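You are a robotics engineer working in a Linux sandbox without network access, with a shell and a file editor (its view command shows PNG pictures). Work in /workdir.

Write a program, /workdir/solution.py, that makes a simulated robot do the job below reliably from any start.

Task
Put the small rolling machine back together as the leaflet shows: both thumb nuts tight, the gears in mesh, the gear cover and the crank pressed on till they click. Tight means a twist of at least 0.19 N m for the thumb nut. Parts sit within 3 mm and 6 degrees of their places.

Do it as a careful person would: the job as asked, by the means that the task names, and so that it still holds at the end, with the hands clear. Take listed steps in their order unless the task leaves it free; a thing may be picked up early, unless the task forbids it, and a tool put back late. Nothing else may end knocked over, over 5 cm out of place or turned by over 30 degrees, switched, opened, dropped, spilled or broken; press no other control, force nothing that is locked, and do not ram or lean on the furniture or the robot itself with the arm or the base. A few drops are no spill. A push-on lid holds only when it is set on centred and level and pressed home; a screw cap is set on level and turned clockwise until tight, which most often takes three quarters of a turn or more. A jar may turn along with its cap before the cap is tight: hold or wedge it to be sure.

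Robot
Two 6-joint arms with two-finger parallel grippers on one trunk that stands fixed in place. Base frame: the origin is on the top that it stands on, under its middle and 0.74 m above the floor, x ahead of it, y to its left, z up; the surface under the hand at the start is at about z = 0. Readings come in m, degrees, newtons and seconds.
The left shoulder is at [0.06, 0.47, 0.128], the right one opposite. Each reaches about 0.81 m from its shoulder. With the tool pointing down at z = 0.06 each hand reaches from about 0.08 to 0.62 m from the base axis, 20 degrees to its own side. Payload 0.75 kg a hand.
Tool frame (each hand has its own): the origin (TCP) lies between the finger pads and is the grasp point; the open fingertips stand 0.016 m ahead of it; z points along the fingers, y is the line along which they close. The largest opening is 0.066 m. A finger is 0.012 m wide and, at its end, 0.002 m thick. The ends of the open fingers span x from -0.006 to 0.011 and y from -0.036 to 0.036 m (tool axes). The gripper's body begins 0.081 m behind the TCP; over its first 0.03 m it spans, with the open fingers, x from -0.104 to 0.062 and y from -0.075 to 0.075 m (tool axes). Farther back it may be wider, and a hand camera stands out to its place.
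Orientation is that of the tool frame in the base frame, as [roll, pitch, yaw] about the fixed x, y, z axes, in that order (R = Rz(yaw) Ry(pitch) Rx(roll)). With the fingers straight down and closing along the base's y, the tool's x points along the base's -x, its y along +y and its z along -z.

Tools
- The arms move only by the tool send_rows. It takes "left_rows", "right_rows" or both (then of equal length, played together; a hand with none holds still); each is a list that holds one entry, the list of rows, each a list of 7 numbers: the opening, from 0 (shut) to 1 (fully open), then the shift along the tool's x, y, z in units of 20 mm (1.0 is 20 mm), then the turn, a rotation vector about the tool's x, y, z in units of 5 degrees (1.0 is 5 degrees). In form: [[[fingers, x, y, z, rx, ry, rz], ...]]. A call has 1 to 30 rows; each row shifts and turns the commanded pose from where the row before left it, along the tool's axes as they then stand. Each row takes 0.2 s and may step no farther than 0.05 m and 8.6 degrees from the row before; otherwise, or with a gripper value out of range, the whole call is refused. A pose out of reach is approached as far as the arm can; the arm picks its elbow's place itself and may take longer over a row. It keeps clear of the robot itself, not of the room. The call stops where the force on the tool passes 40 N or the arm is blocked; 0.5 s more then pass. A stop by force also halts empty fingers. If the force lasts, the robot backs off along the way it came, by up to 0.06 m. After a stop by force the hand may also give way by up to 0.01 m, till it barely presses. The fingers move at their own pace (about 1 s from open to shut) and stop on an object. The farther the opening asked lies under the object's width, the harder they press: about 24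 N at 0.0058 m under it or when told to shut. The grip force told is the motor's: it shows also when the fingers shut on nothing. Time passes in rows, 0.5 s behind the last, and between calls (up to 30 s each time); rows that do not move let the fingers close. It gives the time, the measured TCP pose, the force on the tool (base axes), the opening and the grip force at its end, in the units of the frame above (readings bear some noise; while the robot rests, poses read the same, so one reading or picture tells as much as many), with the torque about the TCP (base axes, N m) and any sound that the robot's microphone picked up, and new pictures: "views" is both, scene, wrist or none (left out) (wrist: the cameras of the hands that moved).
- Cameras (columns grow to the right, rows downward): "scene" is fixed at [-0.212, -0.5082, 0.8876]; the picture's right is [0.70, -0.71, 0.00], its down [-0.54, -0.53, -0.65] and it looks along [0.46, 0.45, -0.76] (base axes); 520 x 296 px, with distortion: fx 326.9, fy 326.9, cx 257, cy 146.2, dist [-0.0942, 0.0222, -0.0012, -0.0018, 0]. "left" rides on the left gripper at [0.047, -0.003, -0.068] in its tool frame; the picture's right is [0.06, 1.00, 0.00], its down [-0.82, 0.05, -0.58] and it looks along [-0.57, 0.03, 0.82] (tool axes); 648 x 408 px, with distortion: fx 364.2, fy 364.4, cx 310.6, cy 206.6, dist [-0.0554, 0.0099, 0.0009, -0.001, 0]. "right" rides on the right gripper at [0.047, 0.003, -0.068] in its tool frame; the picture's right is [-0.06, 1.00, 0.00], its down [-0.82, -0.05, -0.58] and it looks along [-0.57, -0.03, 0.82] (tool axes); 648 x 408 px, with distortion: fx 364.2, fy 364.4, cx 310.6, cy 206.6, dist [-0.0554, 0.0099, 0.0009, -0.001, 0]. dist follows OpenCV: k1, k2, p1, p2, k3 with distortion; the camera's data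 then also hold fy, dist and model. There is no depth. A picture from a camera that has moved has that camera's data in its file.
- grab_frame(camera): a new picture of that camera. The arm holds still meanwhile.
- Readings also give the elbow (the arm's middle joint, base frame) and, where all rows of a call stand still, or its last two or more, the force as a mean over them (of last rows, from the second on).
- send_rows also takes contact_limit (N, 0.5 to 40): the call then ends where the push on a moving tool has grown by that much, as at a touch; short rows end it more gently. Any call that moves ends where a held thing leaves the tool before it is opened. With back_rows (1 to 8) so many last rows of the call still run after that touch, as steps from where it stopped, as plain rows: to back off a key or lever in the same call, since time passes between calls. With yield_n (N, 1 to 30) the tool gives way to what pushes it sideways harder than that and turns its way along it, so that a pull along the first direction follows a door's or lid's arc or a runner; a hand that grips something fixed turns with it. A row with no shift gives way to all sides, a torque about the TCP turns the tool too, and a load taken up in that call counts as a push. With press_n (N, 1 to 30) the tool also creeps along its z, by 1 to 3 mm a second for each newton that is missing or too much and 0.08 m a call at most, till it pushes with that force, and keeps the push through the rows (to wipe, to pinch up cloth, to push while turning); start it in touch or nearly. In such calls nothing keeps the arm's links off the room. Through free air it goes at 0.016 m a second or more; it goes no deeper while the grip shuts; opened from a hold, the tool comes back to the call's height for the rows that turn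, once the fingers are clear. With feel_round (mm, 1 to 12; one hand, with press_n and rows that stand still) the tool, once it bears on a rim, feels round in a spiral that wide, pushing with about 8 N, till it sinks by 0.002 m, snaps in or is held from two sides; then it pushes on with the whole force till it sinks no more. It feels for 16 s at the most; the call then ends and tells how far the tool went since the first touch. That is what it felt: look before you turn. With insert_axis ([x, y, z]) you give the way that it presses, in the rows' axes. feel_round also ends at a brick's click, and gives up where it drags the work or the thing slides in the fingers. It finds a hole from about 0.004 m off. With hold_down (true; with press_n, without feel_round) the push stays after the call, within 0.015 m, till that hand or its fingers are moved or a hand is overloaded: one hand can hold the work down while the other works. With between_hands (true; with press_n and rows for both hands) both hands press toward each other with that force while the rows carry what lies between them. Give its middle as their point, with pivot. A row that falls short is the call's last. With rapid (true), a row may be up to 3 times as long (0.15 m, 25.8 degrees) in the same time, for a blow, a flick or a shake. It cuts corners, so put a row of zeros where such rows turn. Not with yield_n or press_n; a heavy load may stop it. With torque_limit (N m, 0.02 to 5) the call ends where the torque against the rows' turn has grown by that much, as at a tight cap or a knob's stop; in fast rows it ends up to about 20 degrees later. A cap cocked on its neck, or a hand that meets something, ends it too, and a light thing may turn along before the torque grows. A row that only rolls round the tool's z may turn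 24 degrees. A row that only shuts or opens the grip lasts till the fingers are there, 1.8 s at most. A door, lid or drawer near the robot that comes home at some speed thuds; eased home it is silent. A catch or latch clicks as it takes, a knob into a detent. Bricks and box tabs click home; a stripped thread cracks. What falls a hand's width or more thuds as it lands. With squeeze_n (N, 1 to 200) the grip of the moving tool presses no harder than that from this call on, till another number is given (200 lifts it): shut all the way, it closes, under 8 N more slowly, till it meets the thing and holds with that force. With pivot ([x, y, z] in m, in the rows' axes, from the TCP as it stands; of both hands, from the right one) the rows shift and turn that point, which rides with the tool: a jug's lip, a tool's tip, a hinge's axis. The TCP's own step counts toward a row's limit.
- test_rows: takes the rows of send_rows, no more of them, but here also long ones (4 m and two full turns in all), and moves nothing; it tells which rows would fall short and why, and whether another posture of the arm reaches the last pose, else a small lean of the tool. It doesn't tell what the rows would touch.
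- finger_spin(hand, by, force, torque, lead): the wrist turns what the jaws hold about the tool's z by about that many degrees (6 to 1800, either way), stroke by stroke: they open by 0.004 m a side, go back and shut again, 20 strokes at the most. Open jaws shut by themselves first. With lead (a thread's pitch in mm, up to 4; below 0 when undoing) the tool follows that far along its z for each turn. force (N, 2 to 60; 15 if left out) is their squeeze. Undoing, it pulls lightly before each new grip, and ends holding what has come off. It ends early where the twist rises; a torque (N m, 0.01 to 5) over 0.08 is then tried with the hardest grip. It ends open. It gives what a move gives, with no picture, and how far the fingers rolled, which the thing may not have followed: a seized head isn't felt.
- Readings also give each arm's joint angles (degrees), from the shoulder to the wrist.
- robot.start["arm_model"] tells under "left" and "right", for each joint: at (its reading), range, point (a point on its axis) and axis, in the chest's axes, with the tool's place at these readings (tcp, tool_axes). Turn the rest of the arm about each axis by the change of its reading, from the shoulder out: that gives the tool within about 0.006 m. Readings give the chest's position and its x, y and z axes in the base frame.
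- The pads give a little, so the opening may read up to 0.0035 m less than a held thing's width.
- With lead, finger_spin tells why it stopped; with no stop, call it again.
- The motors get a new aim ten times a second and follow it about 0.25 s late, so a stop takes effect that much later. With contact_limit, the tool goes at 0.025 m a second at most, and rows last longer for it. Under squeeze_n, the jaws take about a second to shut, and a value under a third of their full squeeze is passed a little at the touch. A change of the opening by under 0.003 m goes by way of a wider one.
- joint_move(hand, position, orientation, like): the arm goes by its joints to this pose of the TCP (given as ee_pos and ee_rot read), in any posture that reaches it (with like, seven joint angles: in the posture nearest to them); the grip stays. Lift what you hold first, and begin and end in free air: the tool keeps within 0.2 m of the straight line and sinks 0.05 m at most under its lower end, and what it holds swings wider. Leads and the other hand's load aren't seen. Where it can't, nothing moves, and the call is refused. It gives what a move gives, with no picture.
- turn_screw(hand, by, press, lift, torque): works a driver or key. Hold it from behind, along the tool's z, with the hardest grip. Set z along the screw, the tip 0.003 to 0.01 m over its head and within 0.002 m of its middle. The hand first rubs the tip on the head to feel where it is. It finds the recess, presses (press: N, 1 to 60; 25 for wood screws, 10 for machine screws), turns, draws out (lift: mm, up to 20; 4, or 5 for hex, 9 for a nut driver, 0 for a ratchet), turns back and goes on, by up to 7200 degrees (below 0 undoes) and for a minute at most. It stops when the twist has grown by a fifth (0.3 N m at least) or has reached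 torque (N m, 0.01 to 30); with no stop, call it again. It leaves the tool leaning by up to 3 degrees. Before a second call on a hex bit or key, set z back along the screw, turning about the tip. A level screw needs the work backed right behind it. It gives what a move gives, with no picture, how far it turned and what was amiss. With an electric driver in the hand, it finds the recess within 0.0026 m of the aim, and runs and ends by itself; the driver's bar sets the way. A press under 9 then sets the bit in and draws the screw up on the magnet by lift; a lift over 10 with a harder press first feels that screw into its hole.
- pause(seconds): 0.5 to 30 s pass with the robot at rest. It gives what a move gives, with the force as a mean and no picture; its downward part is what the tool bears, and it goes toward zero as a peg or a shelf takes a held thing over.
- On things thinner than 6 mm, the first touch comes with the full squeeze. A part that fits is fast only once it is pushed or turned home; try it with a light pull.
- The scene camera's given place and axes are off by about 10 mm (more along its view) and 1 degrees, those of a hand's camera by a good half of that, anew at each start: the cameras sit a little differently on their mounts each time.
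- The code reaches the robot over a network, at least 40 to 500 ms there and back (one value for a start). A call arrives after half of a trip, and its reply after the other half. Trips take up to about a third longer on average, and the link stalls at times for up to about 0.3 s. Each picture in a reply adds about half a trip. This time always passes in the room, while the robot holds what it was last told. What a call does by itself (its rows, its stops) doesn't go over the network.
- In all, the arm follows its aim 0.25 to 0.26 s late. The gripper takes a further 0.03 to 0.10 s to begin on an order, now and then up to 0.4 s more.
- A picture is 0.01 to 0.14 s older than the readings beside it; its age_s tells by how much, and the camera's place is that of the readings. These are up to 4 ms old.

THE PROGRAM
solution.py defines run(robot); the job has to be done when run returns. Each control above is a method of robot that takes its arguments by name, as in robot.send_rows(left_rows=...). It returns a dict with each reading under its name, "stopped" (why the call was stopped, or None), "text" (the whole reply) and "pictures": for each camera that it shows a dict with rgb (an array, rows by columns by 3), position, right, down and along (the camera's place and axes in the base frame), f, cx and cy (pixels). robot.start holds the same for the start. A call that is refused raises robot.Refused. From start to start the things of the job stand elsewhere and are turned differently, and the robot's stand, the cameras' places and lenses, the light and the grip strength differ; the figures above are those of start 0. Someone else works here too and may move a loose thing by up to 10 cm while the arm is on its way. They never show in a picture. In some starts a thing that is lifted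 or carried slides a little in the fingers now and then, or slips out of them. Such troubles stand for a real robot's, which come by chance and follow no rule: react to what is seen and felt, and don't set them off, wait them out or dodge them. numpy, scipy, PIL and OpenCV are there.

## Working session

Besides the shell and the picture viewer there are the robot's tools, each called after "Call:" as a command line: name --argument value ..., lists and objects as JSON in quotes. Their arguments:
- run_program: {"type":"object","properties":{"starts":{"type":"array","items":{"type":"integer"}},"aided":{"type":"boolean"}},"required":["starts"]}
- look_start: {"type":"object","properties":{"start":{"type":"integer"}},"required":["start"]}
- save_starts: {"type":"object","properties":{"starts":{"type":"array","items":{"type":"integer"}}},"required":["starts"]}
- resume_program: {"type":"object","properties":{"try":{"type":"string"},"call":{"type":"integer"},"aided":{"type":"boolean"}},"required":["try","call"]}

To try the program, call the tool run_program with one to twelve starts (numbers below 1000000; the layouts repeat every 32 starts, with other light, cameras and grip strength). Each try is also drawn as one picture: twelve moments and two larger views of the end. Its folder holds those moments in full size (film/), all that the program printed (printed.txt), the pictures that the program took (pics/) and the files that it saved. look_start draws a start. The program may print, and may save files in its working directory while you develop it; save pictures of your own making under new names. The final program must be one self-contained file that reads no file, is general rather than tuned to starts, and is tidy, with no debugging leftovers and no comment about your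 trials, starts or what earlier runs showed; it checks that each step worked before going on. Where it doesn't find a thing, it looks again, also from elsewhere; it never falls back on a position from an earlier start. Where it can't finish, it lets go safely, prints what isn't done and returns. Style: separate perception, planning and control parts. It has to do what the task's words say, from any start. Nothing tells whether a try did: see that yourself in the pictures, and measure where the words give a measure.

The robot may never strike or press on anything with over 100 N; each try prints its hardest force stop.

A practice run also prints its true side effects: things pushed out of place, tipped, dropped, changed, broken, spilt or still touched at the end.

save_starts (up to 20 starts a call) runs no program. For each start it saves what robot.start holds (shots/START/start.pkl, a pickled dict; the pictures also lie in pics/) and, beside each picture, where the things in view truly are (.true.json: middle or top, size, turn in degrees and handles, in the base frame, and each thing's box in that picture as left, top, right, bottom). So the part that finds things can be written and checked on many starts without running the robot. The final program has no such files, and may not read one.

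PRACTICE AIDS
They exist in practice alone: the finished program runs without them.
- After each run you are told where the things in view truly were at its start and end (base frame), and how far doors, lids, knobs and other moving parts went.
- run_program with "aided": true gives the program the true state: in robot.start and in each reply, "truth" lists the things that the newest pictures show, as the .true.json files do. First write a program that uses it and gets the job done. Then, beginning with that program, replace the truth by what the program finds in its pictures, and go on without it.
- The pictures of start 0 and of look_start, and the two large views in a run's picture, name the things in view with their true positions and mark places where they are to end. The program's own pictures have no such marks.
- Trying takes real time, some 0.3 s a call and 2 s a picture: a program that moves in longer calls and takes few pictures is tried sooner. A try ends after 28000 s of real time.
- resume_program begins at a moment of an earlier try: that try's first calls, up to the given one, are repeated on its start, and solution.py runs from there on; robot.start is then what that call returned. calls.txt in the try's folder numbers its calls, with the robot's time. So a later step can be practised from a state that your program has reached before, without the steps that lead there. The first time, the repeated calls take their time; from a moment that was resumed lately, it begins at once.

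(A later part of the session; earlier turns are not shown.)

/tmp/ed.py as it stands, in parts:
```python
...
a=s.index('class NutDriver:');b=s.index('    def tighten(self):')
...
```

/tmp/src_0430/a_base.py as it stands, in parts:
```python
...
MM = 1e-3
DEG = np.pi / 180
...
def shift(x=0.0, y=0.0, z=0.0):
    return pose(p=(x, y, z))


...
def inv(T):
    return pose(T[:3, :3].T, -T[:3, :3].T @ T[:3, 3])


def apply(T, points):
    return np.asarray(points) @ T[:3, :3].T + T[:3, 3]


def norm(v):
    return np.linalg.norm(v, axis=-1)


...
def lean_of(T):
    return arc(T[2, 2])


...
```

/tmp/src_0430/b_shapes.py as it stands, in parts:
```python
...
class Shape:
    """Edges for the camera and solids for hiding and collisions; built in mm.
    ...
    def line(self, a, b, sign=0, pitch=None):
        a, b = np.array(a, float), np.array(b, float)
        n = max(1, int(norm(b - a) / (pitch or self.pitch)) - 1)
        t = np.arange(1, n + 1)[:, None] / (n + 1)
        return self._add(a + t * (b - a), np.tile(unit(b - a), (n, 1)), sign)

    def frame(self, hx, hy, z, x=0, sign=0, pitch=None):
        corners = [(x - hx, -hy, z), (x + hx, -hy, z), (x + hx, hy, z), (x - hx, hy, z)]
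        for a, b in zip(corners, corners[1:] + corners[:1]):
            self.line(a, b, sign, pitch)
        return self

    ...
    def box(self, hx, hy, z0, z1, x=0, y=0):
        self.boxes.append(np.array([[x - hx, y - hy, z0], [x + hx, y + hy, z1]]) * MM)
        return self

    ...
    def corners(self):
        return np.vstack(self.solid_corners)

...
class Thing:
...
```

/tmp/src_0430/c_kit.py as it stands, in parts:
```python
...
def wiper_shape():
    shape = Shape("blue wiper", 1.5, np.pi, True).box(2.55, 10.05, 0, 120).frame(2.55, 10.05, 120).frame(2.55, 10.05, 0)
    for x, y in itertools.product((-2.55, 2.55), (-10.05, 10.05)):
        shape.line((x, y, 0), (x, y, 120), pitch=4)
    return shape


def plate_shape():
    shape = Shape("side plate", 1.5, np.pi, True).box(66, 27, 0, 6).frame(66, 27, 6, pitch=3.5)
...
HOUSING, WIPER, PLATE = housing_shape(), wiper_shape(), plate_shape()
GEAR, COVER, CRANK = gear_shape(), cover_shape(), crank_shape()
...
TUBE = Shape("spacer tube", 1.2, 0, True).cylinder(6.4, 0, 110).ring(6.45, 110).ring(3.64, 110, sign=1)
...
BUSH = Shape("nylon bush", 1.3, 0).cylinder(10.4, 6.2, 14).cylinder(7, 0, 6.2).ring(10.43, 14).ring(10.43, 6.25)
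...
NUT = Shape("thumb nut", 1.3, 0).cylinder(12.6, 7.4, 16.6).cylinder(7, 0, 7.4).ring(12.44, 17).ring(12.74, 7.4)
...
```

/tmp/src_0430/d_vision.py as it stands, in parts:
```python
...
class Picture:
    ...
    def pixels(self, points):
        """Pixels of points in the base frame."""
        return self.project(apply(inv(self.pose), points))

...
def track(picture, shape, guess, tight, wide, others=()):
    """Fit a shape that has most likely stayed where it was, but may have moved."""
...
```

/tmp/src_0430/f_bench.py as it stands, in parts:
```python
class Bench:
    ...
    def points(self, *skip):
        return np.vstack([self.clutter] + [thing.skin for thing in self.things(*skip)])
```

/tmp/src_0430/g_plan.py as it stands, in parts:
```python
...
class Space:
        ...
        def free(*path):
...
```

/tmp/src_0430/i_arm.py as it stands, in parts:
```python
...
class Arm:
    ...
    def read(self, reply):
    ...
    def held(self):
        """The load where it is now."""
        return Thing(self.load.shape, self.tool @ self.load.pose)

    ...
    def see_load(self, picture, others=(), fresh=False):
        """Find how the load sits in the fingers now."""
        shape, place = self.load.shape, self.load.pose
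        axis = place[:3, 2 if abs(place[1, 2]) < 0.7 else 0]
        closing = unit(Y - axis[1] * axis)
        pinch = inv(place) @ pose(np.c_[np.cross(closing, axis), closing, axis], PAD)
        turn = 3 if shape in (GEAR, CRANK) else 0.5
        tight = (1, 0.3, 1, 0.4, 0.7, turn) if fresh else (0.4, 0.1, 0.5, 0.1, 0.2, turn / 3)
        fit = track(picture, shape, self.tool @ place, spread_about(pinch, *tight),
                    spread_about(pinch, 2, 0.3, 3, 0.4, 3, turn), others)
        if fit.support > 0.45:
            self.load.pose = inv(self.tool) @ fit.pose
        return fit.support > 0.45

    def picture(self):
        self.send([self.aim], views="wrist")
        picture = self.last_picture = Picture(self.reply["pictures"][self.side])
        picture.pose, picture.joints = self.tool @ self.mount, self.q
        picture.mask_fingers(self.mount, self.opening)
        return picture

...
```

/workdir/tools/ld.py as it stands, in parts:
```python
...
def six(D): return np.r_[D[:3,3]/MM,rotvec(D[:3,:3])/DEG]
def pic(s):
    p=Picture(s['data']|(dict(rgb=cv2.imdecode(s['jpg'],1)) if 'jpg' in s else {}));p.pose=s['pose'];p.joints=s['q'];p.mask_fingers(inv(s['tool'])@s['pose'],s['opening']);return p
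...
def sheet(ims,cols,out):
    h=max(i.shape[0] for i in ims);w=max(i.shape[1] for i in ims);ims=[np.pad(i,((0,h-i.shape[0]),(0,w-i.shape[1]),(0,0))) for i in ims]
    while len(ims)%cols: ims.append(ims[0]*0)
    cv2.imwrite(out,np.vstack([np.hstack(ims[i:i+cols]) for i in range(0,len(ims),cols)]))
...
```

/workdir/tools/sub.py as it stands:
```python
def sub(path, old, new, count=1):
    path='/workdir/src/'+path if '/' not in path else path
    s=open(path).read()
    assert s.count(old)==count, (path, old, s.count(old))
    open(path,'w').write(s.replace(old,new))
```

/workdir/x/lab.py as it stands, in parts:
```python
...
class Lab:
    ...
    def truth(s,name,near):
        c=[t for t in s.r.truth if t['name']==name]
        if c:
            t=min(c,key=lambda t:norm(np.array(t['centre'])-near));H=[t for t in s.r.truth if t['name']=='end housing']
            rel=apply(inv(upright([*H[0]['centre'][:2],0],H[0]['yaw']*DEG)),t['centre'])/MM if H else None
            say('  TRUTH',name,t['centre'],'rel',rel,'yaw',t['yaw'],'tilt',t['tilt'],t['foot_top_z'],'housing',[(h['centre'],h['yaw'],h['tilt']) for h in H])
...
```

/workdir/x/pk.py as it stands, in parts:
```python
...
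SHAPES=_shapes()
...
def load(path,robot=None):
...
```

View /workdir/v/a.png

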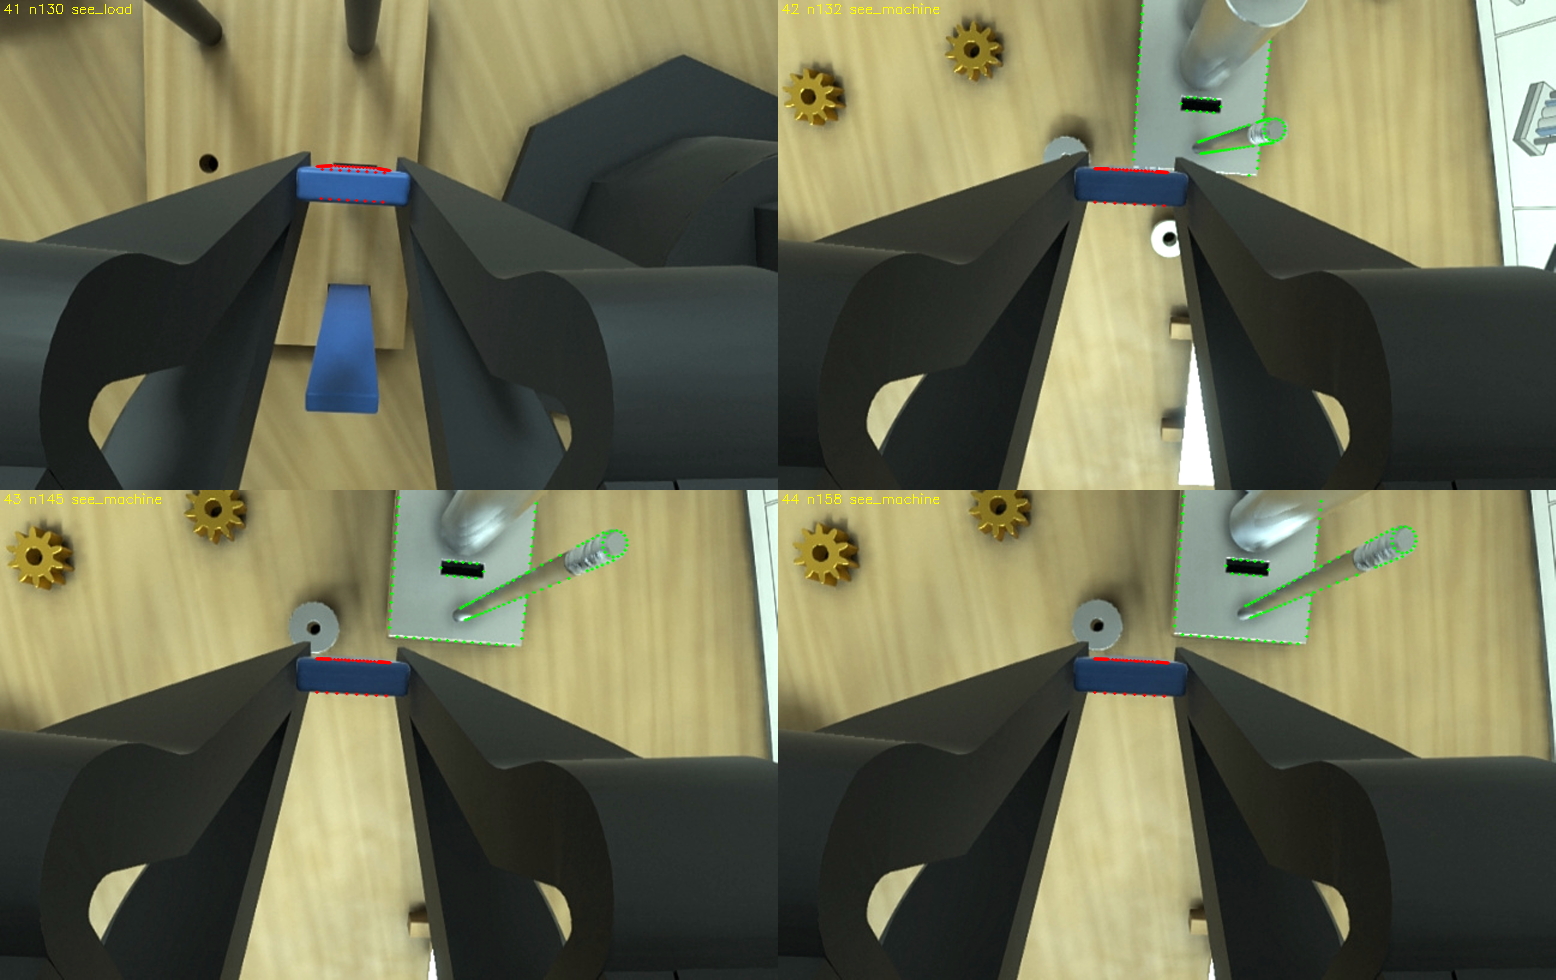

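```bash
cd /workdir && cat > /tmp/t.py <<'E'
exec(open('/workdir/tools/ld.py').read())
S=pickle.load(open('runs/052_start7/shots.pkl','rb'))
for i in (40,41,42,43):
    s=S[i];p=pic(s);n,g,T,sp,o=s['fits'][0]
    for nm,A in(('guess',g),('fit',T)):
        print(i,nm,p.pixels(apply(A,np.array([[0,-10,120],[0,10,120],[-2.5,0,120],[2.5,0,120]])*MM)).round(1).tolist(),six(inv(s['tool'])@A@shift(z=.103))[:3])
    print([ (t['centre'],t['foot_top_z'],t.get('tilt')) for t in s['truth'] if 'wiper' in t['name']], 'believed',Thing(WIPER,T).middle)
p=pic(S[41]);q=pic(S[42])
sheet([cv2.resize(x.rgb[110:200,225:365,::-1],None,fx=5,fy=5,interpolation=cv2.INTER_CUBIC) for x in (p,q)],2,'v/a.png')
E
python /tmp/t.py; sed -n 1,220p src/b_shapes.py
```

```text
40 guess [[258.7, 147.9], [323.5, 151.2], [291.6, 141.3], [290.9, 157.7]] [-11.23  -1.04  44.69]
40 fit [[262.1, 147.4], [326.3, 151.8], [294.9, 141.4], [293.8, 157.6]] [-11.53  -0.12  45.55]
[([0.225, 0.401, 0.066], [0.006, 0.126], 0), ([0.195, 0.348, 0.066], [0.006, 0.126], 0)] believed [0.19 0.35 0.07]
41 guess [[246.2, 148.5], [340.7, 153.5], [294.3, 139.0], [293.2, 162.8]] [ 4.23 -0.   12.31]
41 fit [[245.7, 151.7], [340.8, 157.1], [294.1, 142.3], [292.9, 166.2]] [ 3.91 -0.02 11.49]
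[([0.224, 0.401, 0.066], [0.006, 0.126], 0), ([0.195, 0.349, 0.096], [0.036, 0.156], 1)] believed [0.19 0.35 0.1 ]
42 guess [[245.7, 151.7], [340.8, 157.1], [294.1, 142.3], [292.9, 166.2]] [ 3.91 -0.02 11.49]
42 fit [[239.7, 153.1], [346.2, 158.8], [293.9, 142.4], [292.6, 169.2]] [ 7.21 -0.01  3.86]
[([0.224, 0.401, 0.066], [0.006, 0.126], 0), ([0.233, 0.072, 0.121], [0.061, 0.181], 0)] believed [0.23 0.07 0.13]
43 guess [[239.7, 153.1], [346.2, 158.8], [293.9, 142.4], [292.6, 169.2]] [ 7.21 -0.01  3.86]
43 fit [[239.4, 153.1], [346.4, 158.9], [293.9, 142.4], [292.6, 169.3]] [ 7.33 -0.01  3.58]
[([0.224, 0.401, 0.066], [0.006, 0.126], 0), ([0.215, 0.062, 0.104], [0.044, 0.164], 1)] believed [0.21 0.06 0.11]


# ---------------------------------------------------------------------------
# Shapes: what a thing looks like, and the room that it takes
# ---------------------------------------------------------------------------

class Shape:
    """Edges for the camera and solids for hiding and collisions; built in mm.

    An edge's sign is 1 where it is darker to its left, -1 where it is darker to
    its right, and 0 where that depends on the background.  Turns about z by the
    period change nothing; a round thing has the period 0.  A reversible thing
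    is the same upside down.
    """

    def __init__(self, name, pitch=1.5, period=2 * np.pi, reversible=False):
        self.name, self.pitch, self.period, self.reversible = name, pitch, period, reversible
        self.points, self.tangents, self.signs = np.zeros((0, 3)), np.zeros((0, 3)), np.zeros(0)
        self.flanks, self.cylinders, self.boxes = [], [], []
        self.underside = None

    def _add(self, points, tangents, sign):
        self.points = np.vstack([self.points, points * MM])
        self.tangents = np.vstack([self.tangents, tangents])
        self.signs = np.r_[self.signs, np.broadcast_to(sign, len(points))]
        return self

    def line(self, a, b, sign=0, pitch=None):
        a, b = np.array(a, float), np.array(b, float)
        n = max(1, int(norm(b - a) / (pitch or self.pitch)) - 1)
        t = np.arange(1, n + 1)[:, None] / (n + 1)
        return self._add(a + t * (b - a), np.tile(unit(b - a), (n, 1)), sign)

    def frame(self, hx, hy, z, x=0, sign=0, pitch=None):
        corners = [(x - hx, -hy, z), (x + hx, -hy, z), (x + hx, hy, z), (x - hx, hy, z)]
        for a, b in zip(corners, corners[1:] + corners[:1]):
            self.line(a, b, sign, pitch)
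        return self

    def ring(self, r, z, x=0, sign=0):
        a = np.linspace(0, 2 * np.pi, max(16, int(2 * np.pi * r / self.pitch)), endpoint=False)
        c, s = np.cos(a), np.sin(a)
        return self._add(np.c_[x + r * c, r * s, z + 0 * a], np.c_[-s, c, 0 * a], sign)

    def flank(self, r, z0, z1, x=0, pitch=None):
        """The two lines along which a cylinder stands out from its background."""
        n = max(2, int((z1 - z0) / (pitch or self.pitch)))
        self.flanks.append((x * MM, r * MM, (z0 + (np.arange(n) + 0.5) * (z1 - z0) / n) * MM))
        return self

    def cylinder(self, r, z0, z1, x=0):
        self.cylinders.append(np.array([x, r, z0, z1]) * MM)
        return self

    def box(self, hx, hy, z0, z1, x=0, y=0):
        self.boxes.append(np.array([[x - hx, y - hy, z0], [x + hx, y + hy, z1]]) * MM)
        return self

    def join(self, other, x, z, edges=True):
        """Take in another shape that stands at x and z."""
        offset = np.array([x, 0, z]) * MM
        self.cylinders += [c + offset[[0, 1, 2, 2]] for c in other.cylinders]
        self.boxes += [b + offset for b in other.boxes]
        if edges:
            self.flanks += [(fx + offset[0], r, heights + offset[2]) for fx, r, heights in other.flanks]
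            self._add((other.points + offset) / MM, other.tangents, other.signs)
        return self

    def below(self):
        """A copy to take further edges, which count when the shape is seen from the side or from below."""
        self.underside = Shape(self.name, self.pitch).join(self, 0, 0)
        return self.underside

    def facing(self, eye):
        return self.underside if self.underside and eye[2] < 0.55 * norm(eye) else self

    def edges(self, eye):
        """Points, tangents and signs of the edges as seen from a place in the shape's frame."""
        model = self.facing(eye)
        points, tangents, signs = [model.points], [model.tangents], [model.signs]
        for x, r, heights in model.flanks:
            to_eye = eye[:2] - [x, 0]
            if norm(to_eye) < 1.3 * r:
                continue
            for side in (-1, 1):
                a = np.arctan2(to_eye[1], to_eye[0]) + side * np.arccos(r / norm(to_eye))
                points.append(np.c_[x + r * np.cos(a) + 0 * heights, r * np.sin(a) + 0 * heights, heights])
                tangents.append(np.tile(Z, (len(heights), 1)))
                signs.append(0 * heights)
        return np.vstack(points), np.vstack(tangents), np.concatenate(signs)

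    def hides(self, points, eye, grow):
        """Which points the solids, grown by so much, hide from the eye."""
        ray = eye - points
        ray[np.abs(ray) < 1e-9] = 1e-9
        hidden = np.zeros(len(points), bool)
        for low, high in self.boxes:
            t0, t1 = (low - grow - points) / ray, (high + grow - points) / ray
            enter, leave = np.minimum(t0, t1).max(1), np.maximum(t0, t1).min(1)
            hidden |= np.maximum(enter, 0) < np.minimum(leave, 1)
        for x, r, z0, z1 in self.cylinders:
            p, d = points[:, :2] - [x, 0], ray[:, :2]
            dd = (d * d).sum(1)
            middle = -(p * d).sum(1) / dd
            half = np.sqrt(np.maximum(middle ** 2 - ((p * p).sum(1) - (r + grow) ** 2) / dd, 0))
            t0, t1 = (z0 - grow - points[:, 2]) / ray[:, 2], (z1 + grow - points[:, 2]) / ray[:, 2]
            enter = np.maximum(middle - half, np.minimum(t0, t1))
            leave = np.minimum(middle + half, np.maximum(t0, t1))
            hidden |= np.maximum(enter, 0) < np.minimum(leave, 1)
        return hidden

    def distance(self, points):
        """How far points are from the solids; below 0 inside."""
        gaps = []
        if self.boxes:
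            low, high = np.array(self.boxes).transpose(1, 0, 2)[:, :, None]
            gaps.append(np.maximum(low - points, points - high))
        for x, r, z0, z1 in self.cylinders:
            side = np.hypot(points[:, 0] - x, points[:, 1]) - r
            gaps.append(np.c_[side, np.minimum(side, 0), np.maximum(z0 - points[:, 2], points[:, 2] - z1)][None])
        gaps = np.concatenate(gaps)
        outside = np.maximum(gaps, 0)
        return (np.sqrt(np.einsum("snk,snk->sn", outside, outside)) + np.minimum(gaps.max(2), 0)).min(0)

    @cached_property
    def solid_corners(self):
        a = np.arange(24) * np.pi / 6
        drums = [np.c_[x + r * np.cos(a), r * np.sin(a), np.repeat(ends, 12)] for x, r, *ends in self.cylinders]
        return drums + [np.array(list(itertools.product(*box.T))) for box in self.boxes]

    @cached_property
    def corners(self):
        return np.vstack(self.solid_corners)

    @cached_property
    def bounds(self):
        return np.array([self.corners.min(0), self.corners.max(0)])

    @cached_property
    def spins(self):
        """The turns about z that change nothing."""
        period = self.period or 15 * DEG
        return [upright((0, 0, 0), k * period) for k in range(round(2 * np.pi / period))]

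    @cached_property
    def symmetries(self):
        flip = pose(rot(np.pi * X), self.bounds[1] * Z)
        return self.spins + [flip @ spin for spin in self.spins if self.reversible]

    @cached_property
    def size(self):
        return np.ptp(self.bounds, axis=0).max()

    @cached_property
    def skin(self):
        """Points all over the solids."""
        def steps(a, b, pitch):
            return np.linspace(a, b, int((b - a) / pitch) + 2)
        points = []
        for low, high in self.boxes:
            pitch = max(6 * MM, norm(high - low) / 18)
            grid = np.array(list(itertools.product(*(steps(a, b, pitch) for a, b in zip(low, high)))))
            points.append(grid[np.any(np.isclose(grid, low) | np.isclose(grid, high), 1)])
        for x, r, z0, z1 in self.cylinders:
            pitch = max(6 * MM, r / 2)
            a, z = (v.ravel() for v in np.meshgrid(steps(0, 2 * np.pi, pitch / r)[1:], steps(z0, z1, pitch)))
            points += [np.c_[x + r * np.cos(a), r * np.sin(a), z], [[x, 0, z1]]]
        return np.vstack(points)


@dataclass(eq=False)
class Thing:
    shape: Shape
    pose: np.ndarray

    @property
    def middle(self):
        return apply(self.pose, self.shape.bounds.mean(0))

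    @property
    def skin(self):
        return apply(self.pose, self.shape.skin)

    @property
    def heights(self):
        """Of its lowest and its highest point."""
        heights = apply(self.pose, self.shape.corners)[:, 2]
        return heights.min(), heights.max()

    def distance(self, points):
        return self.shape.distance(apply(inv(self.pose), np.atleast_2d(points)))

    def hides(self, points, eye):
        return self.shape.hides(apply(inv(self.pose), points), apply(inv(self.pose), eye), 0.6 * MM)


@lru_cache(None)
def hand_shape(gap, sweep=0):
    """The room that a hand takes with its fingers so many mm apart and opening by so many more, in the tool's frame."""
    shape = Shape("hand")
    slices = [(16, 12, -2, 9.5, 3.5), (12, 7, -4, 10.5, 5.5), (7, 0, -7, 12, 8.5), (0, -8, -10, 14, 11.5),
              (-8, -16, -13, 16, 15), (-16, -24, -16, 18, 18.5), (-24, -34, -20, 22, 23), (-34, -76, -27, 30, 27)]
    for front, back, x0, x1, thick in slices:
        inner, outer = gap / 2 + (16 - front) * 0.1, (gap + sweep) / 2 + thick
        for side in (-1, 1):
            shape.box((x1 - x0) / 2, (outer - inner) / 2, back, front, (x0 + x1) / 2, side * (outer + inner) / 2)
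    rail, camera, motor = (20, 77, -102, -73), (24, 14, -98, -64, 44), (62, 33, -138, -96, -46)
    return shape.box(*rail).box(34, 55, -102, -83, -4).box(*camera).box(*motor).cylinder(42, -225, -130)


def finger_shape(opening):
    """The outlines that the fingers show to their own camera, in the tool's frame."""
    shape = Shape("fingers", 1.2)
    for side in (1, -1):
        def at(x, y, z):
            return x, side * (y + opening / MM / 2), z
        shape.line(at(-1.2, 0, 16), at(6.5, 0, 16), -side, 1.0)
        shape.line(at(-1.2, 0, 16), at(-25.5, 6.7, -50.3), side, 2.2)
        shape.line(at(8.92, 2.13, 15), at(12.0, 8.87, -0.4), -side, 1.0)
    return shape
```

View /workdir/v/a.png

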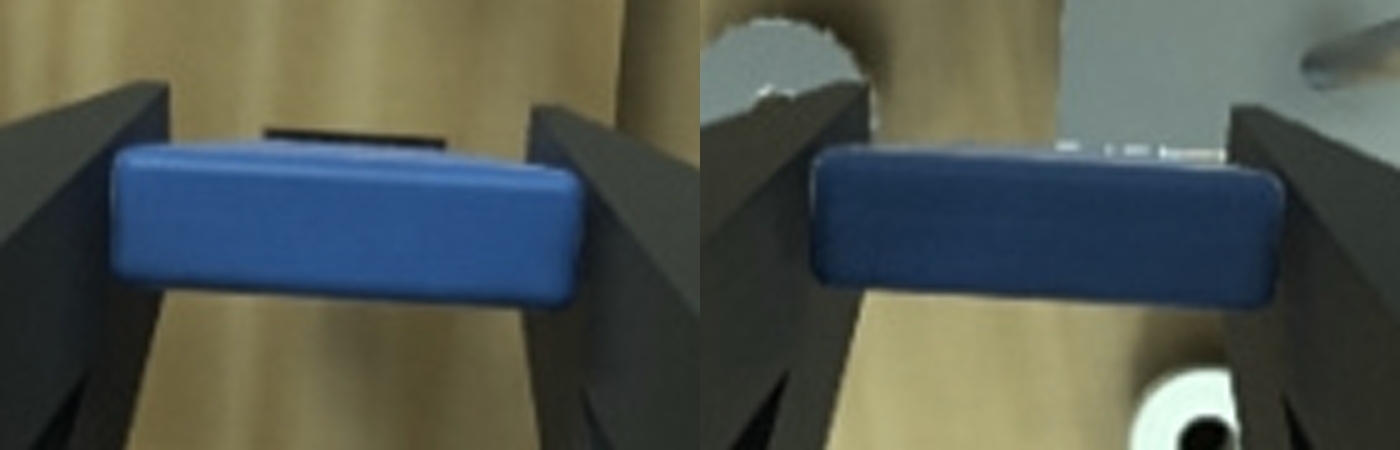

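```bash
cd /workdir && cat > tools/t_load.py <<'E'
# in-hand fits vs truth. t_load.py shapeword runs...
exec(open('/workdir/tools/ld.py').read())
rows=[]
for d in sorted(sum([glob.glob('/workdir/runs/%s*'%a) for a in sys.argv[2:]],[])):
    try: S=pickle.load(open(d+'/shots.pkl','rb'))
    except Exception: continue
    for s in S:
        for n,g,T,sp,o in s['fits']:
            if isinstance(sp,tuple) and n in SHAPES and not n.startswith('machine') and sys.argv[1] in n and s['opening']<.06 and norm(Thing(SHAPES[n],g).middle-s['tool'][:3,3])<.09:
                sh=SHAPES[n];tr=[t for t in s['truth'] if t['name']==n and 'centre' in t]
                if not tr: continue
                t=min(tr,key=lambda t:norm(t['centre']-Thing(sh,g).middle));c=np.array(t['centre'])
                if norm(c-Thing(sh,g).middle)>.03: continue
                rows.append((d[-11:],s,n,g,T,sp,o,c,t))
if __name__=='__main__':
    for n in sorted({r[2] for r in rows}):
        R=[r for r in rows if r[2]==n];e=np.array([(Thing(SHAPES[n],r[4]).middle-r[7])/MM for r in R])
        print(n,len(R),'z mean %.1f sd %.1f'%(e[:,2].mean(),e[:,2].std()),'big:',[(r[0],r[1]['i'],round(x[2],1),int(np.arcsin((inv(r[4])@r[1]['tool'])[2,0])/DEG)) for r,x in zip(R,e) if abs(x[2])>3][:14])
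E
python tools/t_load.py "" 046 048 050 052 2>&1 | sed 's/np.float64//g' | cut -c1-700
```

```text
blue wiper 167 z mean -0.3 sd 3.2 big: [('046_start18', 41, (-3.2), 8), ('046_start22', 49, (-3.0), 17), ('048_start18', 47, (-3.3), 8), ('052_start12', 50, (-3.0), 8), ('052_start12', 51, (-3.2), 8), ('052_start12', 57, (-3.6), 0), ('052_start22', 74, (-3.1), 17), ('/052_start7', 42, (9.0), 24), ('/052_start7', 43, (9.3), 24), ('/052_start7', 44, (9.6), 24), ('/052_start7', 45, (9.3), 24), ('/052_start7', 46, (9.5), 24), ('/052_start7', 47, (9.8), 25), ('/052_start7', 48, (10.2), 24)]
brass gear 70 z mean -1.6 sd 1.9 big: [('046_start19', 119, (-4.3), 0), ('046_start19', 120, (-3.0), -1), ('046_start19', 125, (3.3), 0), ('046_start21', 133, (-3.1), 0), ('046_start21', 138, (-3.4), 0), ('046_start21', 139, (-4.5), 0), ('048_start18', 176, (-5.7), 0), ('048_start18', 177, (-5.6), 0), ('048_start18', 178, (-5.3), 0), ('048_start18', 179, (-4.8), 0), ('048_start18', 180, (-5.3), 0), ('048_start18', 183, (-6.0), 0), ('048_start18', 184, (-4.0), 0), ('048_start18', 188, (-3.3), -9)]
crank 32 z mean -1.5 sd 1.8 big: [('046_start20', 132, (-3.6), 3), ('050_start15', 141, (-4.8), 17), ('050_start15', 142, (-4.3), 17), ('050_start26', 139, (4.4), 1), ('050_start29', 136, (-3.6), -1), ('050_start30', 153, (-4.4), 1), ('050_start30', 154, (-3.4), 1)]
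end housing 28 z mean 0.1 sd 0.3 big: []
gear cover 42 z mean 0.1 sd 0.7 big: []
long roller 56 z mean -0.8 sd 0.7 big: []
nylon bush 81 z mean -0.3 sd 0.7 big: []
short roller 60 z mean -0.1 sd 0.7 big: []
side plate 108 z mean 0.2 sd 0.7 big: [('052_start12', 98, (3.7), 0)]
spacer tube 103 z mean -0.5 sd 0.7 big: []
thumb nut 86 z mean -0.9 sd 0.8 big: [('050_start30', 109, (-5.0), 11)]
```

```bash
cd /workdir && cat > /tmp/t2.py <<'E'
import sys
sys.argv=['x',sys.argv[1],'048_start15','048_start24','050','052']
src=open('/workdir/tools/t_load.py').read().split("if __name__")[0];exec(src)
def unmask(p,sh,T,zs):
    pts=sh.points[(sh.points[:,2]>zs[0]*MM)&(sh.points[:,2]<zs[1]*MM)]
    if sh is CRANK: pts=pts[pts[:,0]<.01]
    m=np.zeros(p.free.shape,np.uint8);cv2.fillConvexPoly(m,cv2.convexHull(np.rint(p.pixels(apply(T,pts))).astype(np.int32)),1)
    p.free[cv2.dilate(m,np.ones((15,15),np.uint8))>0]=1
ZS={WIPER:(119,121),CRANK:(17,19),GEAR:(9,11),NUT:(16,18),BUSH:(13,15),TUBE:(109,111)}
E=[];state={}
for d,s,n,g,T,sp,o,c,t in rows:
    sh=SHAPES[n];p=pic(s)
    rel=inv(s['tool'])@g
    key=(d,n)
    if key in state and np.allclose(state[key][0],rel,atol=1e-6): g2=s['tool']@state[key][1]
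    else: g2=g
    unmask(p,sh,g2,ZS[sh])
    f=track(p,sh,g2,*sp,[Thing(SHAPES[a],b) for a,b in o]);T2=f.pose if f.support>.45 else g2
    state[key]=(inv(s['tool'])@T,inv(s['tool'])@T2)
    E.append(np.r_[(Thing(sh,T).middle-c)/MM,(Thing(sh,T2).middle-c)/MM,f.support,lean_of(T)/DEG-t.get('tilt',0),lean_of(T2)/DEG-t.get('tilt',0)])
    if abs(E[-1][5])>2.5: print(d,s['i'],E[-1].round(1))
E=np.array(E);print(n,len(E),'mean',E.mean(0).round(2),'\n sd',E.std(0).round(2),'min support',E[:,6].min())
E
for w in wiper crank gear; do python /tmp/t2.py $w 2>&1 | tail -14; done
```

```text
/052_start7 47 [-6.4 -6.   9.8 -6.2 -6.  10.   0.8 -2.2 -2.1]
/052_start7 48 [-6.6 -4.8 10.2 -6.4 -4.9 10.3  0.8 -1.7 -1.8]
/052_start7 49 [-6.3 -6.4  7.1 -6.  -6.4  7.5  0.8 -2.8 -2.7]
/052_start7 50 [ -8.5 -11.3   6.9  -8.2 -11.4   6.9   0.9  -5.9  -5.6]
/052_start7 51 [ -5.4  -1.4   9.4  -6.9 -11.6   5.2   0.7   2.3   0.6]
/052_start7 52 [ -5.7  -0.9   9.3  -7.5 -11.3   5.9   0.6  -2.4   2.4]
/052_start7 53 [ -5.1  -0.8   9.5  -7.  -11.1   6.    0.6  -1.8   3. ]
/052_start7 54 [ -5.2  -1.    9.9  -7.  -11.4   6.3   0.6  -1.8   2.8]
/052_start7 55 [ -5.4  -0.7   9.8  -7.4 -11.2   5.2   0.6  -1.2   2.9]
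/052_start7 56 [ -5.2  -0.8   9.9  -7.3 -11.3   5.4   0.7  -1.9   3. ]
/052_start7 81 [ -5.2  -4.1   4.3 -10.8  -6.2   4.5   0.9   0.2  -3.1]
/052_start7 82 [-5.5 -2.3  4.9 -5.6 -2.5  5.2  0.8  1.8  1.9]
blue wiper 125 mean [-1.25 -0.5   0.12 -1.38 -1.02 -0.06  0.84 -4.38 -4.13] 
 sd [ 3.92  2.47  3.59  4.07  3.41  3.2   0.08 35.13 35.11] min support 0.6073752210519612
048_start24 130 [ 1.4  1.4 -2.4  1.4  1.6 -2.8  0.8  0.5  0.7]
050_start15 141 [-2.2  2.4 -4.8 -2.8  1.9 -4.2  0.8  0.2  1.1]
050_start15 142 [-3.3  0.8 -4.3 -3.2  0.8 -3.8  0.8 -0.   0.5]
050_start25 149 [ 3.   2.5 -1.7  3.3  0.8 -2.8  0.6 -0.4 -0.5]
050_start26 139 [ 3.1  2.9  4.4  3.3  2.8  4.2  0.7 -0.9 -0.5]
050_start28 159 [ 3.7 -0.6 -2.8  3.4 -1.7 -3.   0.7  2.2 -0.2]
050_start29 136 [-2.3 -0.9 -3.6 -2.  -0.2 -3.8  0.8 -1.1 -0.1]
050_start30 153 [-2.7 -1.1 -4.4 -2.7 -1.  -4.3  0.7  1.6  1.6]
050_start30 154 [ 3.7  3.1 -3.4  3.7  3.  -3.5  0.6 -1.3 -1.4]
050_start31 152 [-3.9 -0.2 -1.6 -1.6  1.2 -5.6  0.6  1.8  1.5]
050_start31 153 [-3.   1.  -0.5 -0.   1.2 -2.7  0.6 -0.9  1.5]
crank 19 mean [ 0.53  0.41 -1.6   0.78  0.37 -1.97  0.7   0.04  0.25] 
 sd [3.44 1.86 2.07 3.17 1.96 2.2  0.07 0.93 0.78] min support 0.5809080368208225
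048_start24 115 [ 2.5 -0.  -3.4  2.4  0.4 -2.6  0.8  0.3  0.3]
Traceback (most recent call last):
  File "/tmp/t2.py", line 17, in <module>
    unmask(p,sh,g2,ZS[sh])
                   ~~^^^^
KeyError: <__main__.Shape object at 0x7f95e1f03e10>
```

```bash
cd /workdir && python /tmp/t2.py wiper 2>&1 | head -14
```

```text
050_start25 43 [-0.2  0.8 -2.7 -0.2  0.8 -2.8  0.9  0.6  0.6]
050_start26 41 [-0.9 -3.  -2.7 -0.9 -3.  -2.7  0.9  0.6  0.6]
052_start12 50 [ 3.5  1.7 -3.   3.5  1.7 -2.9  0.8 -1.3 -1.3]
052_start12 51 [ 3.1  2.  -3.2  3.1  2.  -2.9  0.9 -0.2 -0.3]
052_start12 57 [ 1.3  4.7 -3.6  1.3  4.7 -3.7  0.9 -1.9 -1.9]
/052_start5 50 [ 3.6 -1.7 -2.6  3.6 -1.7 -2.6  0.9  0.2  0.2]
/052_start5 79 [ 2.6 -1.1 -1.4  2.5 -1.4 -3.7  0.7  0.5  2.1]
/052_start7 42 [-5.6 -3.   9.  -5.4 -3.   9.1  0.7  0.8  0.9]
/052_start7 43 [-6.2 -3.   9.3 -6.  -3.1  9.6  0.8 -0.3 -0.3]
/052_start7 44 [-6.3 -3.1  9.6 -6.1 -3.1  9.7  0.8 -0.4 -0.3]
/052_start7 45 [-6.9 -4.4  9.3 -6.7 -4.4  9.5  0.8 -1.6 -1.7]
/052_start7 46 [-7.  -4.4  9.5 -6.8 -4.4  9.8  0.8 -1.5 -1.5]
/052_start7 47 [-6.4 -6.   9.8 -6.2 -6.  10.   0.8 -2.2 -2.1]
/052_start7 48 [-6.6 -4.8 10.2 -6.4 -4.9 10.3  0.8 -1.7 -1.8]
```

```bash
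cd /workdir && cat > /tmp/ed.py <<'E'
exec(open('tools/sub.py').read())
sub('c_kit.py','''    shape = Shape("blue wiper", 1.5, np.pi, True).box(2.55, 10.05, 0, 120).frame(2.55, 10.05, 120).frame(2.55, 10.05, 0)
    for x, y in itertools.product((-2.55, 2.55), (-10.05, 10.05)):
        shape.line((x, y, 0), (x, y, 120), pitch=4)
''','''    shape = Shape("blue wiper", 1.5, np.pi, True).box(2.55, 10.05, 0, 120)
    for x, y in itertools.product((-2.55, 2.55), (-10.05, 10.05)):
        shape.line((x, y, 0), (x, y, 120), pitch=4)
    for side, z in itertools.product((-1, 1), (0, 120)):
        shape.line((2.55 * side, -10.05, z), (2.55 * side, 10.05, z))
        shape.line((-2.2, 10.05 * side, z), (2.2, 10.05 * side, z), pitch=0.45)
''')
E
python /tmp/ed.py; python /tmp/t2.py wiper 2>&1 | cut -c1-150
```

```text
048_start24 50 [ 3.2  1.1 -1.8  3.3  0.8 -2.5  0.8  0.7  0.7]
050_start15 41 [-3.   2.1 -2.3 -3.1  2.  -2.9  0.8  0.6  0.7]
050_start15 42 [-3.4  0.8 -2.3 -3.5  0.8 -2.6  0.8  0.4  0.4]
050_start15 47 [-2.8  2.3 -1.7 -2.9  2.  -2.6  0.8 -0.1 -0.1]
050_start25 43 [-0.2  0.8 -2.7 -0.2  0.7 -3.1  0.9  0.6  0.6]
050_start25 44 [ 3.6  1.5 -1.9  3.7  1.1 -3.   0.9 -0.7 -0.9]
050_start26 41 [-0.9 -3.  -2.7 -1.1 -3.1 -3.3  0.9  0.6  0.7]
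050_start28 49 [ 1.  -0.1 -1.2  0.9 -1.  -2.7  0.8  0.4  1. ]
050_start29 43 [-3.8 -1.  -1.7 -3.8 -0.7 -3.4  0.9  0.1  0.3]
050_start30 49 [-0.2  2.  -2.4 -0.2  2.1 -4.9  0.8  0.4  0.4]
050_start30 50 [ 0.9  2.4 -1.9  1.1  2.5 -3.4  0.9 -0.7 -0.6]
050_start30 59 [-1.8  1.4 -0.7 -1.8  2.1 -2.9  0.8 -0.8 -0.6]
050_start30 62 [ 1.6  1.4 -0.6  0.9  1.1 -2.6  0.8 -0.2 -0.4]
050_start31 42 [-2.8  0.7 -2.  -2.9  0.9 -3.3  0.9  0.6  0.9]
050_start31 43 [-2.4  1.2 -2.  -2.3  1.3 -2.7  0.8 -0.7 -0.9]
052_start10 44 [-6.2  0.3 -1.1 -6.   0.6 -2.5  0.9  0.4  0.5]
052_start10 45 [-5.9  1.4 -2.1 -5.9  1.2 -3.   0.8  1.1  1.2]
052_start12 50 [ 3.5  1.7 -3.   3.5  1.7 -3.   0.9 -1.3 -1.3]
052_start12 51 [ 3.1  2.  -3.2  3.1  2.  -3.   0.8 -0.2 -0.3]
052_start12 57 [ 1.3  4.7 -3.6  1.3  4.7 -3.7  0.8 -1.9 -1.9]
052_start19 62 [-5.8 -1.4 -1.1 -6.1 -0.8 -3.2  1.  -0.7 -0.8]
052_start19 63 [-5.8 -0.5 -2.5 -5.9 -0.2 -3.7  1.  -0.4 -0.6]
052_start19 79 [-5.2 -1.9 -2.3 -5.1 -1.5 -3.8  1.   0.7  0.9]
052_start19 80 [-4.4 -2.  -2.5 -4.4 -2.4 -3.7  0.9 -0.9 -0.7]
/052_start5 50 [ 3.6 -1.7 -2.6  3.7 -2.  -3.3  0.9  0.2  0.5]
/052_start7 51 [ -5.4  -1.4   9.4  -7.6 -11.7  -3.    0.7   2.3   0.5]
/052_start7 55 [ -5.4  -0.7   9.8  -8.2 -11.7  -3.1   0.7  -1.2   2.8]
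/052_start7 56 [ -5.2  -0.8   9.9  -7.9 -11.8  -3.1   0.7  -1.9   3. ]
/052_start7 65 [ 0.4 -2.2 -2.   0.5 -2.1 -2.9  1.   0.8  0.9]
/052_start7 66 [-5.9 -4.2 -1.7 -6.2 -4.6 -3.2  0.7  0.3  0.6]
/052_start7 82 [-5.5 -2.3  4.9 -5.3 -2.3  4.7  0.8  1.8  1.8]
/052_start7 85 [-2.6 -1.6 -2.5 -2.5 -1.8 -3.2  0.8  0.5  0.8]
blue wiper 125 mean [-1.25 -0.5   0.12 -1.41 -1.01 -1.52  0.81 -4.38 -4.22] 
 sd [ 3.92  2.47  3.59  4.1   3.42  1.41  0.1  35.13 35.14] min support 0.5585139816704676
```

```bash
cd /workdir && cat > /tmp/ed.py <<'E'
exec(open('tools/sub.py').read())
sub('c_kit.py','shape.line((-2.2, 10.05 * side, z), (2.2, 10.05 * side, z), pitch=0.45)','shape.line((-2.2, 9.9 * side, z), (2.2, 9.9 * side, z), pitch=0.45)')
sub('d_vision.py','''    @cached_property
    def colours(self):''','''    def uncover(self, points):
        """Take the fingers' mask off round points that lie in front of the fingers."""
        hull = cv2.convexHull(np.rint(self.pixels(points)).astype(np.int32))
        inside = cv2.fillConvexPoly(np.zeros(self.free.shape, np.uint8), hull, 1)
        self.free[3:-3, 3:-3] = np.maximum(self.free, cv2.dilate(inside, np.ones((15, 15), np.uint8)))[3:-3, 3:-3]

    @cached_property
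    def colours(self):''')
sub('i_arm.py','''        turn = 3 if shape in (GEAR, CRANK) else 0.5
''','''        turn = 3 if shape in (GEAR, CRANK) else 0.5
        if shape is WIPER:
            picture.uncover(apply(self.held.pose, shape.corners[shape.corners[:, 2] > 0]))
''')
E
python /tmp/ed.py; python /tmp/t2.py wiper 2>&1 | cut -c1-150 | tail -12; awk '$1>=160 && $1<=203' runs/052_start5/log.txt | grep -v confirm | cut -c1-170 | head -24
```

```text
052_start10 45 [-5.9  1.4 -2.1 -6.   1.2 -2.9  0.9  1.1  1.2]
052_start10 59 [-5.9  1.2 -2.2 -5.7  1.1 -4.1  1.  -0.7 -5.8]
052_start12 57 [ 1.3  4.7 -3.6  1.1  4.8 -4.1  0.9 -1.9 -1.8]
052_start19 63 [-5.8 -0.5 -2.5 -5.7 -0.5 -2.7  1.  -0.4 -0.5]
052_start19 79 [-5.2 -1.9 -2.3 -5.2 -1.8 -2.7  1.   0.7  0.7]
052_start19 80 [-4.4 -2.  -2.5 -4.4 -2.3 -3.4  0.8 -0.9 -0.9]
/052_start5 50 [ 3.6 -1.7 -2.6  3.6 -1.7 -2.5  0.9  0.2  0.3]
/052_start7 66 [-5.9 -4.2 -1.7 -6.2 -4.5 -2.7  0.8  0.3  0.5]
/052_start7 85 [-2.6 -1.6 -2.5 -2.5 -1.8 -2.9  0.8  0.5  0.7]
/052_start7 86 [-4.1 -3.8 -1.8 -4.1 -3.7 -2.6  1.  -0.7 -0.8]
blue wiper 125 mean [-1.25 -0.5   0.12 -1.36 -1.02 -1.27  0.82 -4.38 -4.22] 
 sd [ 3.92  2.47  3.59  4.08  3.4   1.37  0.1  35.13 35.11] min support 0.5124498266873456
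160    PECK 26 [ 0.71  0.26 23.83  0.02 -0.24  0.07] [0.  0.1 1.3]
161    on [ 0.62  0.28 20.83  0.03 -0.24  0.09] [-0.2  0.2  1. ]
162    seat 3 [ 0.56  0.31 12.43  0.04 -0.24  0.05] [-0.4 -0.8  0.8]
168    trk 51 see_machine machine2 0.77 198 [-0.5  0.3 -0.4  0.1  0.1 -0. ]
168 CHECK blue wiper 0.78 [ 1.21 -0.42  1.07  0.07 -0.53 -3.22] 110
171    trk 52 see_machine machine3 0.81 205 [-0.  -0.3 -0.6  0.1  0.1  0. ]
171 CHECK blue wiper 0.81 [ 1.3  -0.58  1.08  0.02 -0.56 -3.12] 110
171 STATE step 3 blue wiper clock 344 wall 257 cpu 42
171 plans blue wiper ['5.2', 'inf']
174    loc 53 sees blue wiper 0.96 109 [-0.6  0.3  1.2  0.  -0.  -0.3]
177    loc 54 sees blue wiper 0.66 84 [ 1.2  0.9 -0.2  0.4  0.1  0. ]
181 pick left blue wiper tilt 48 lean 90 [ 0.59  0.1   0.1   0.24 -0.11  0.06] open 0.0192 23.1 [ 0.9 -2.2  0.6]
183    trk 55 see_load blue wiper 0.76 51 [-8.   1.1  0.3  0.2  4.8  0.1]
183 inspection [-84.89  84.89  25.  ] cost 7.66
183 NOTE Trouble('there is no free way for the left arm') @ go:2052 < go:2993 < inspect:2549 < run:2515 < set_in:2799
183 inspection [-84.89  84.89  25.  ] cost 7.66
183 NOTE Trouble('there is no free way for the left arm') @ go:2052 < go:2993 < inspect:2549 < run:2515 < set_in:2799
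183 inspection [-84.89  84.89  25.  ] cost 7.66
183 NOTE Trouble('there is no free way for the left arm') @ go:2052 < go:2993 < inspect:2549 < run:2515 < set_in:2799
185    trk 56 see_load blue wiper 0.72 51 [ 0.1  0.1  0.   0.  -0.  -0. ]
189 put left blue wiper tilt 43 lean 90 [195.82 157.42  28.66]
190 plans blue wiper ['4.7', 'inf']
193    loc 57 sees blue wiper 0.82 94 [ 0.6 -1.   0.  -0.1 -0.   0.2]
196    loc 58 sees blue wiper 0.71 85 [ 0.4  0.8 -0.4  0.2  0.1 -0. ]
```

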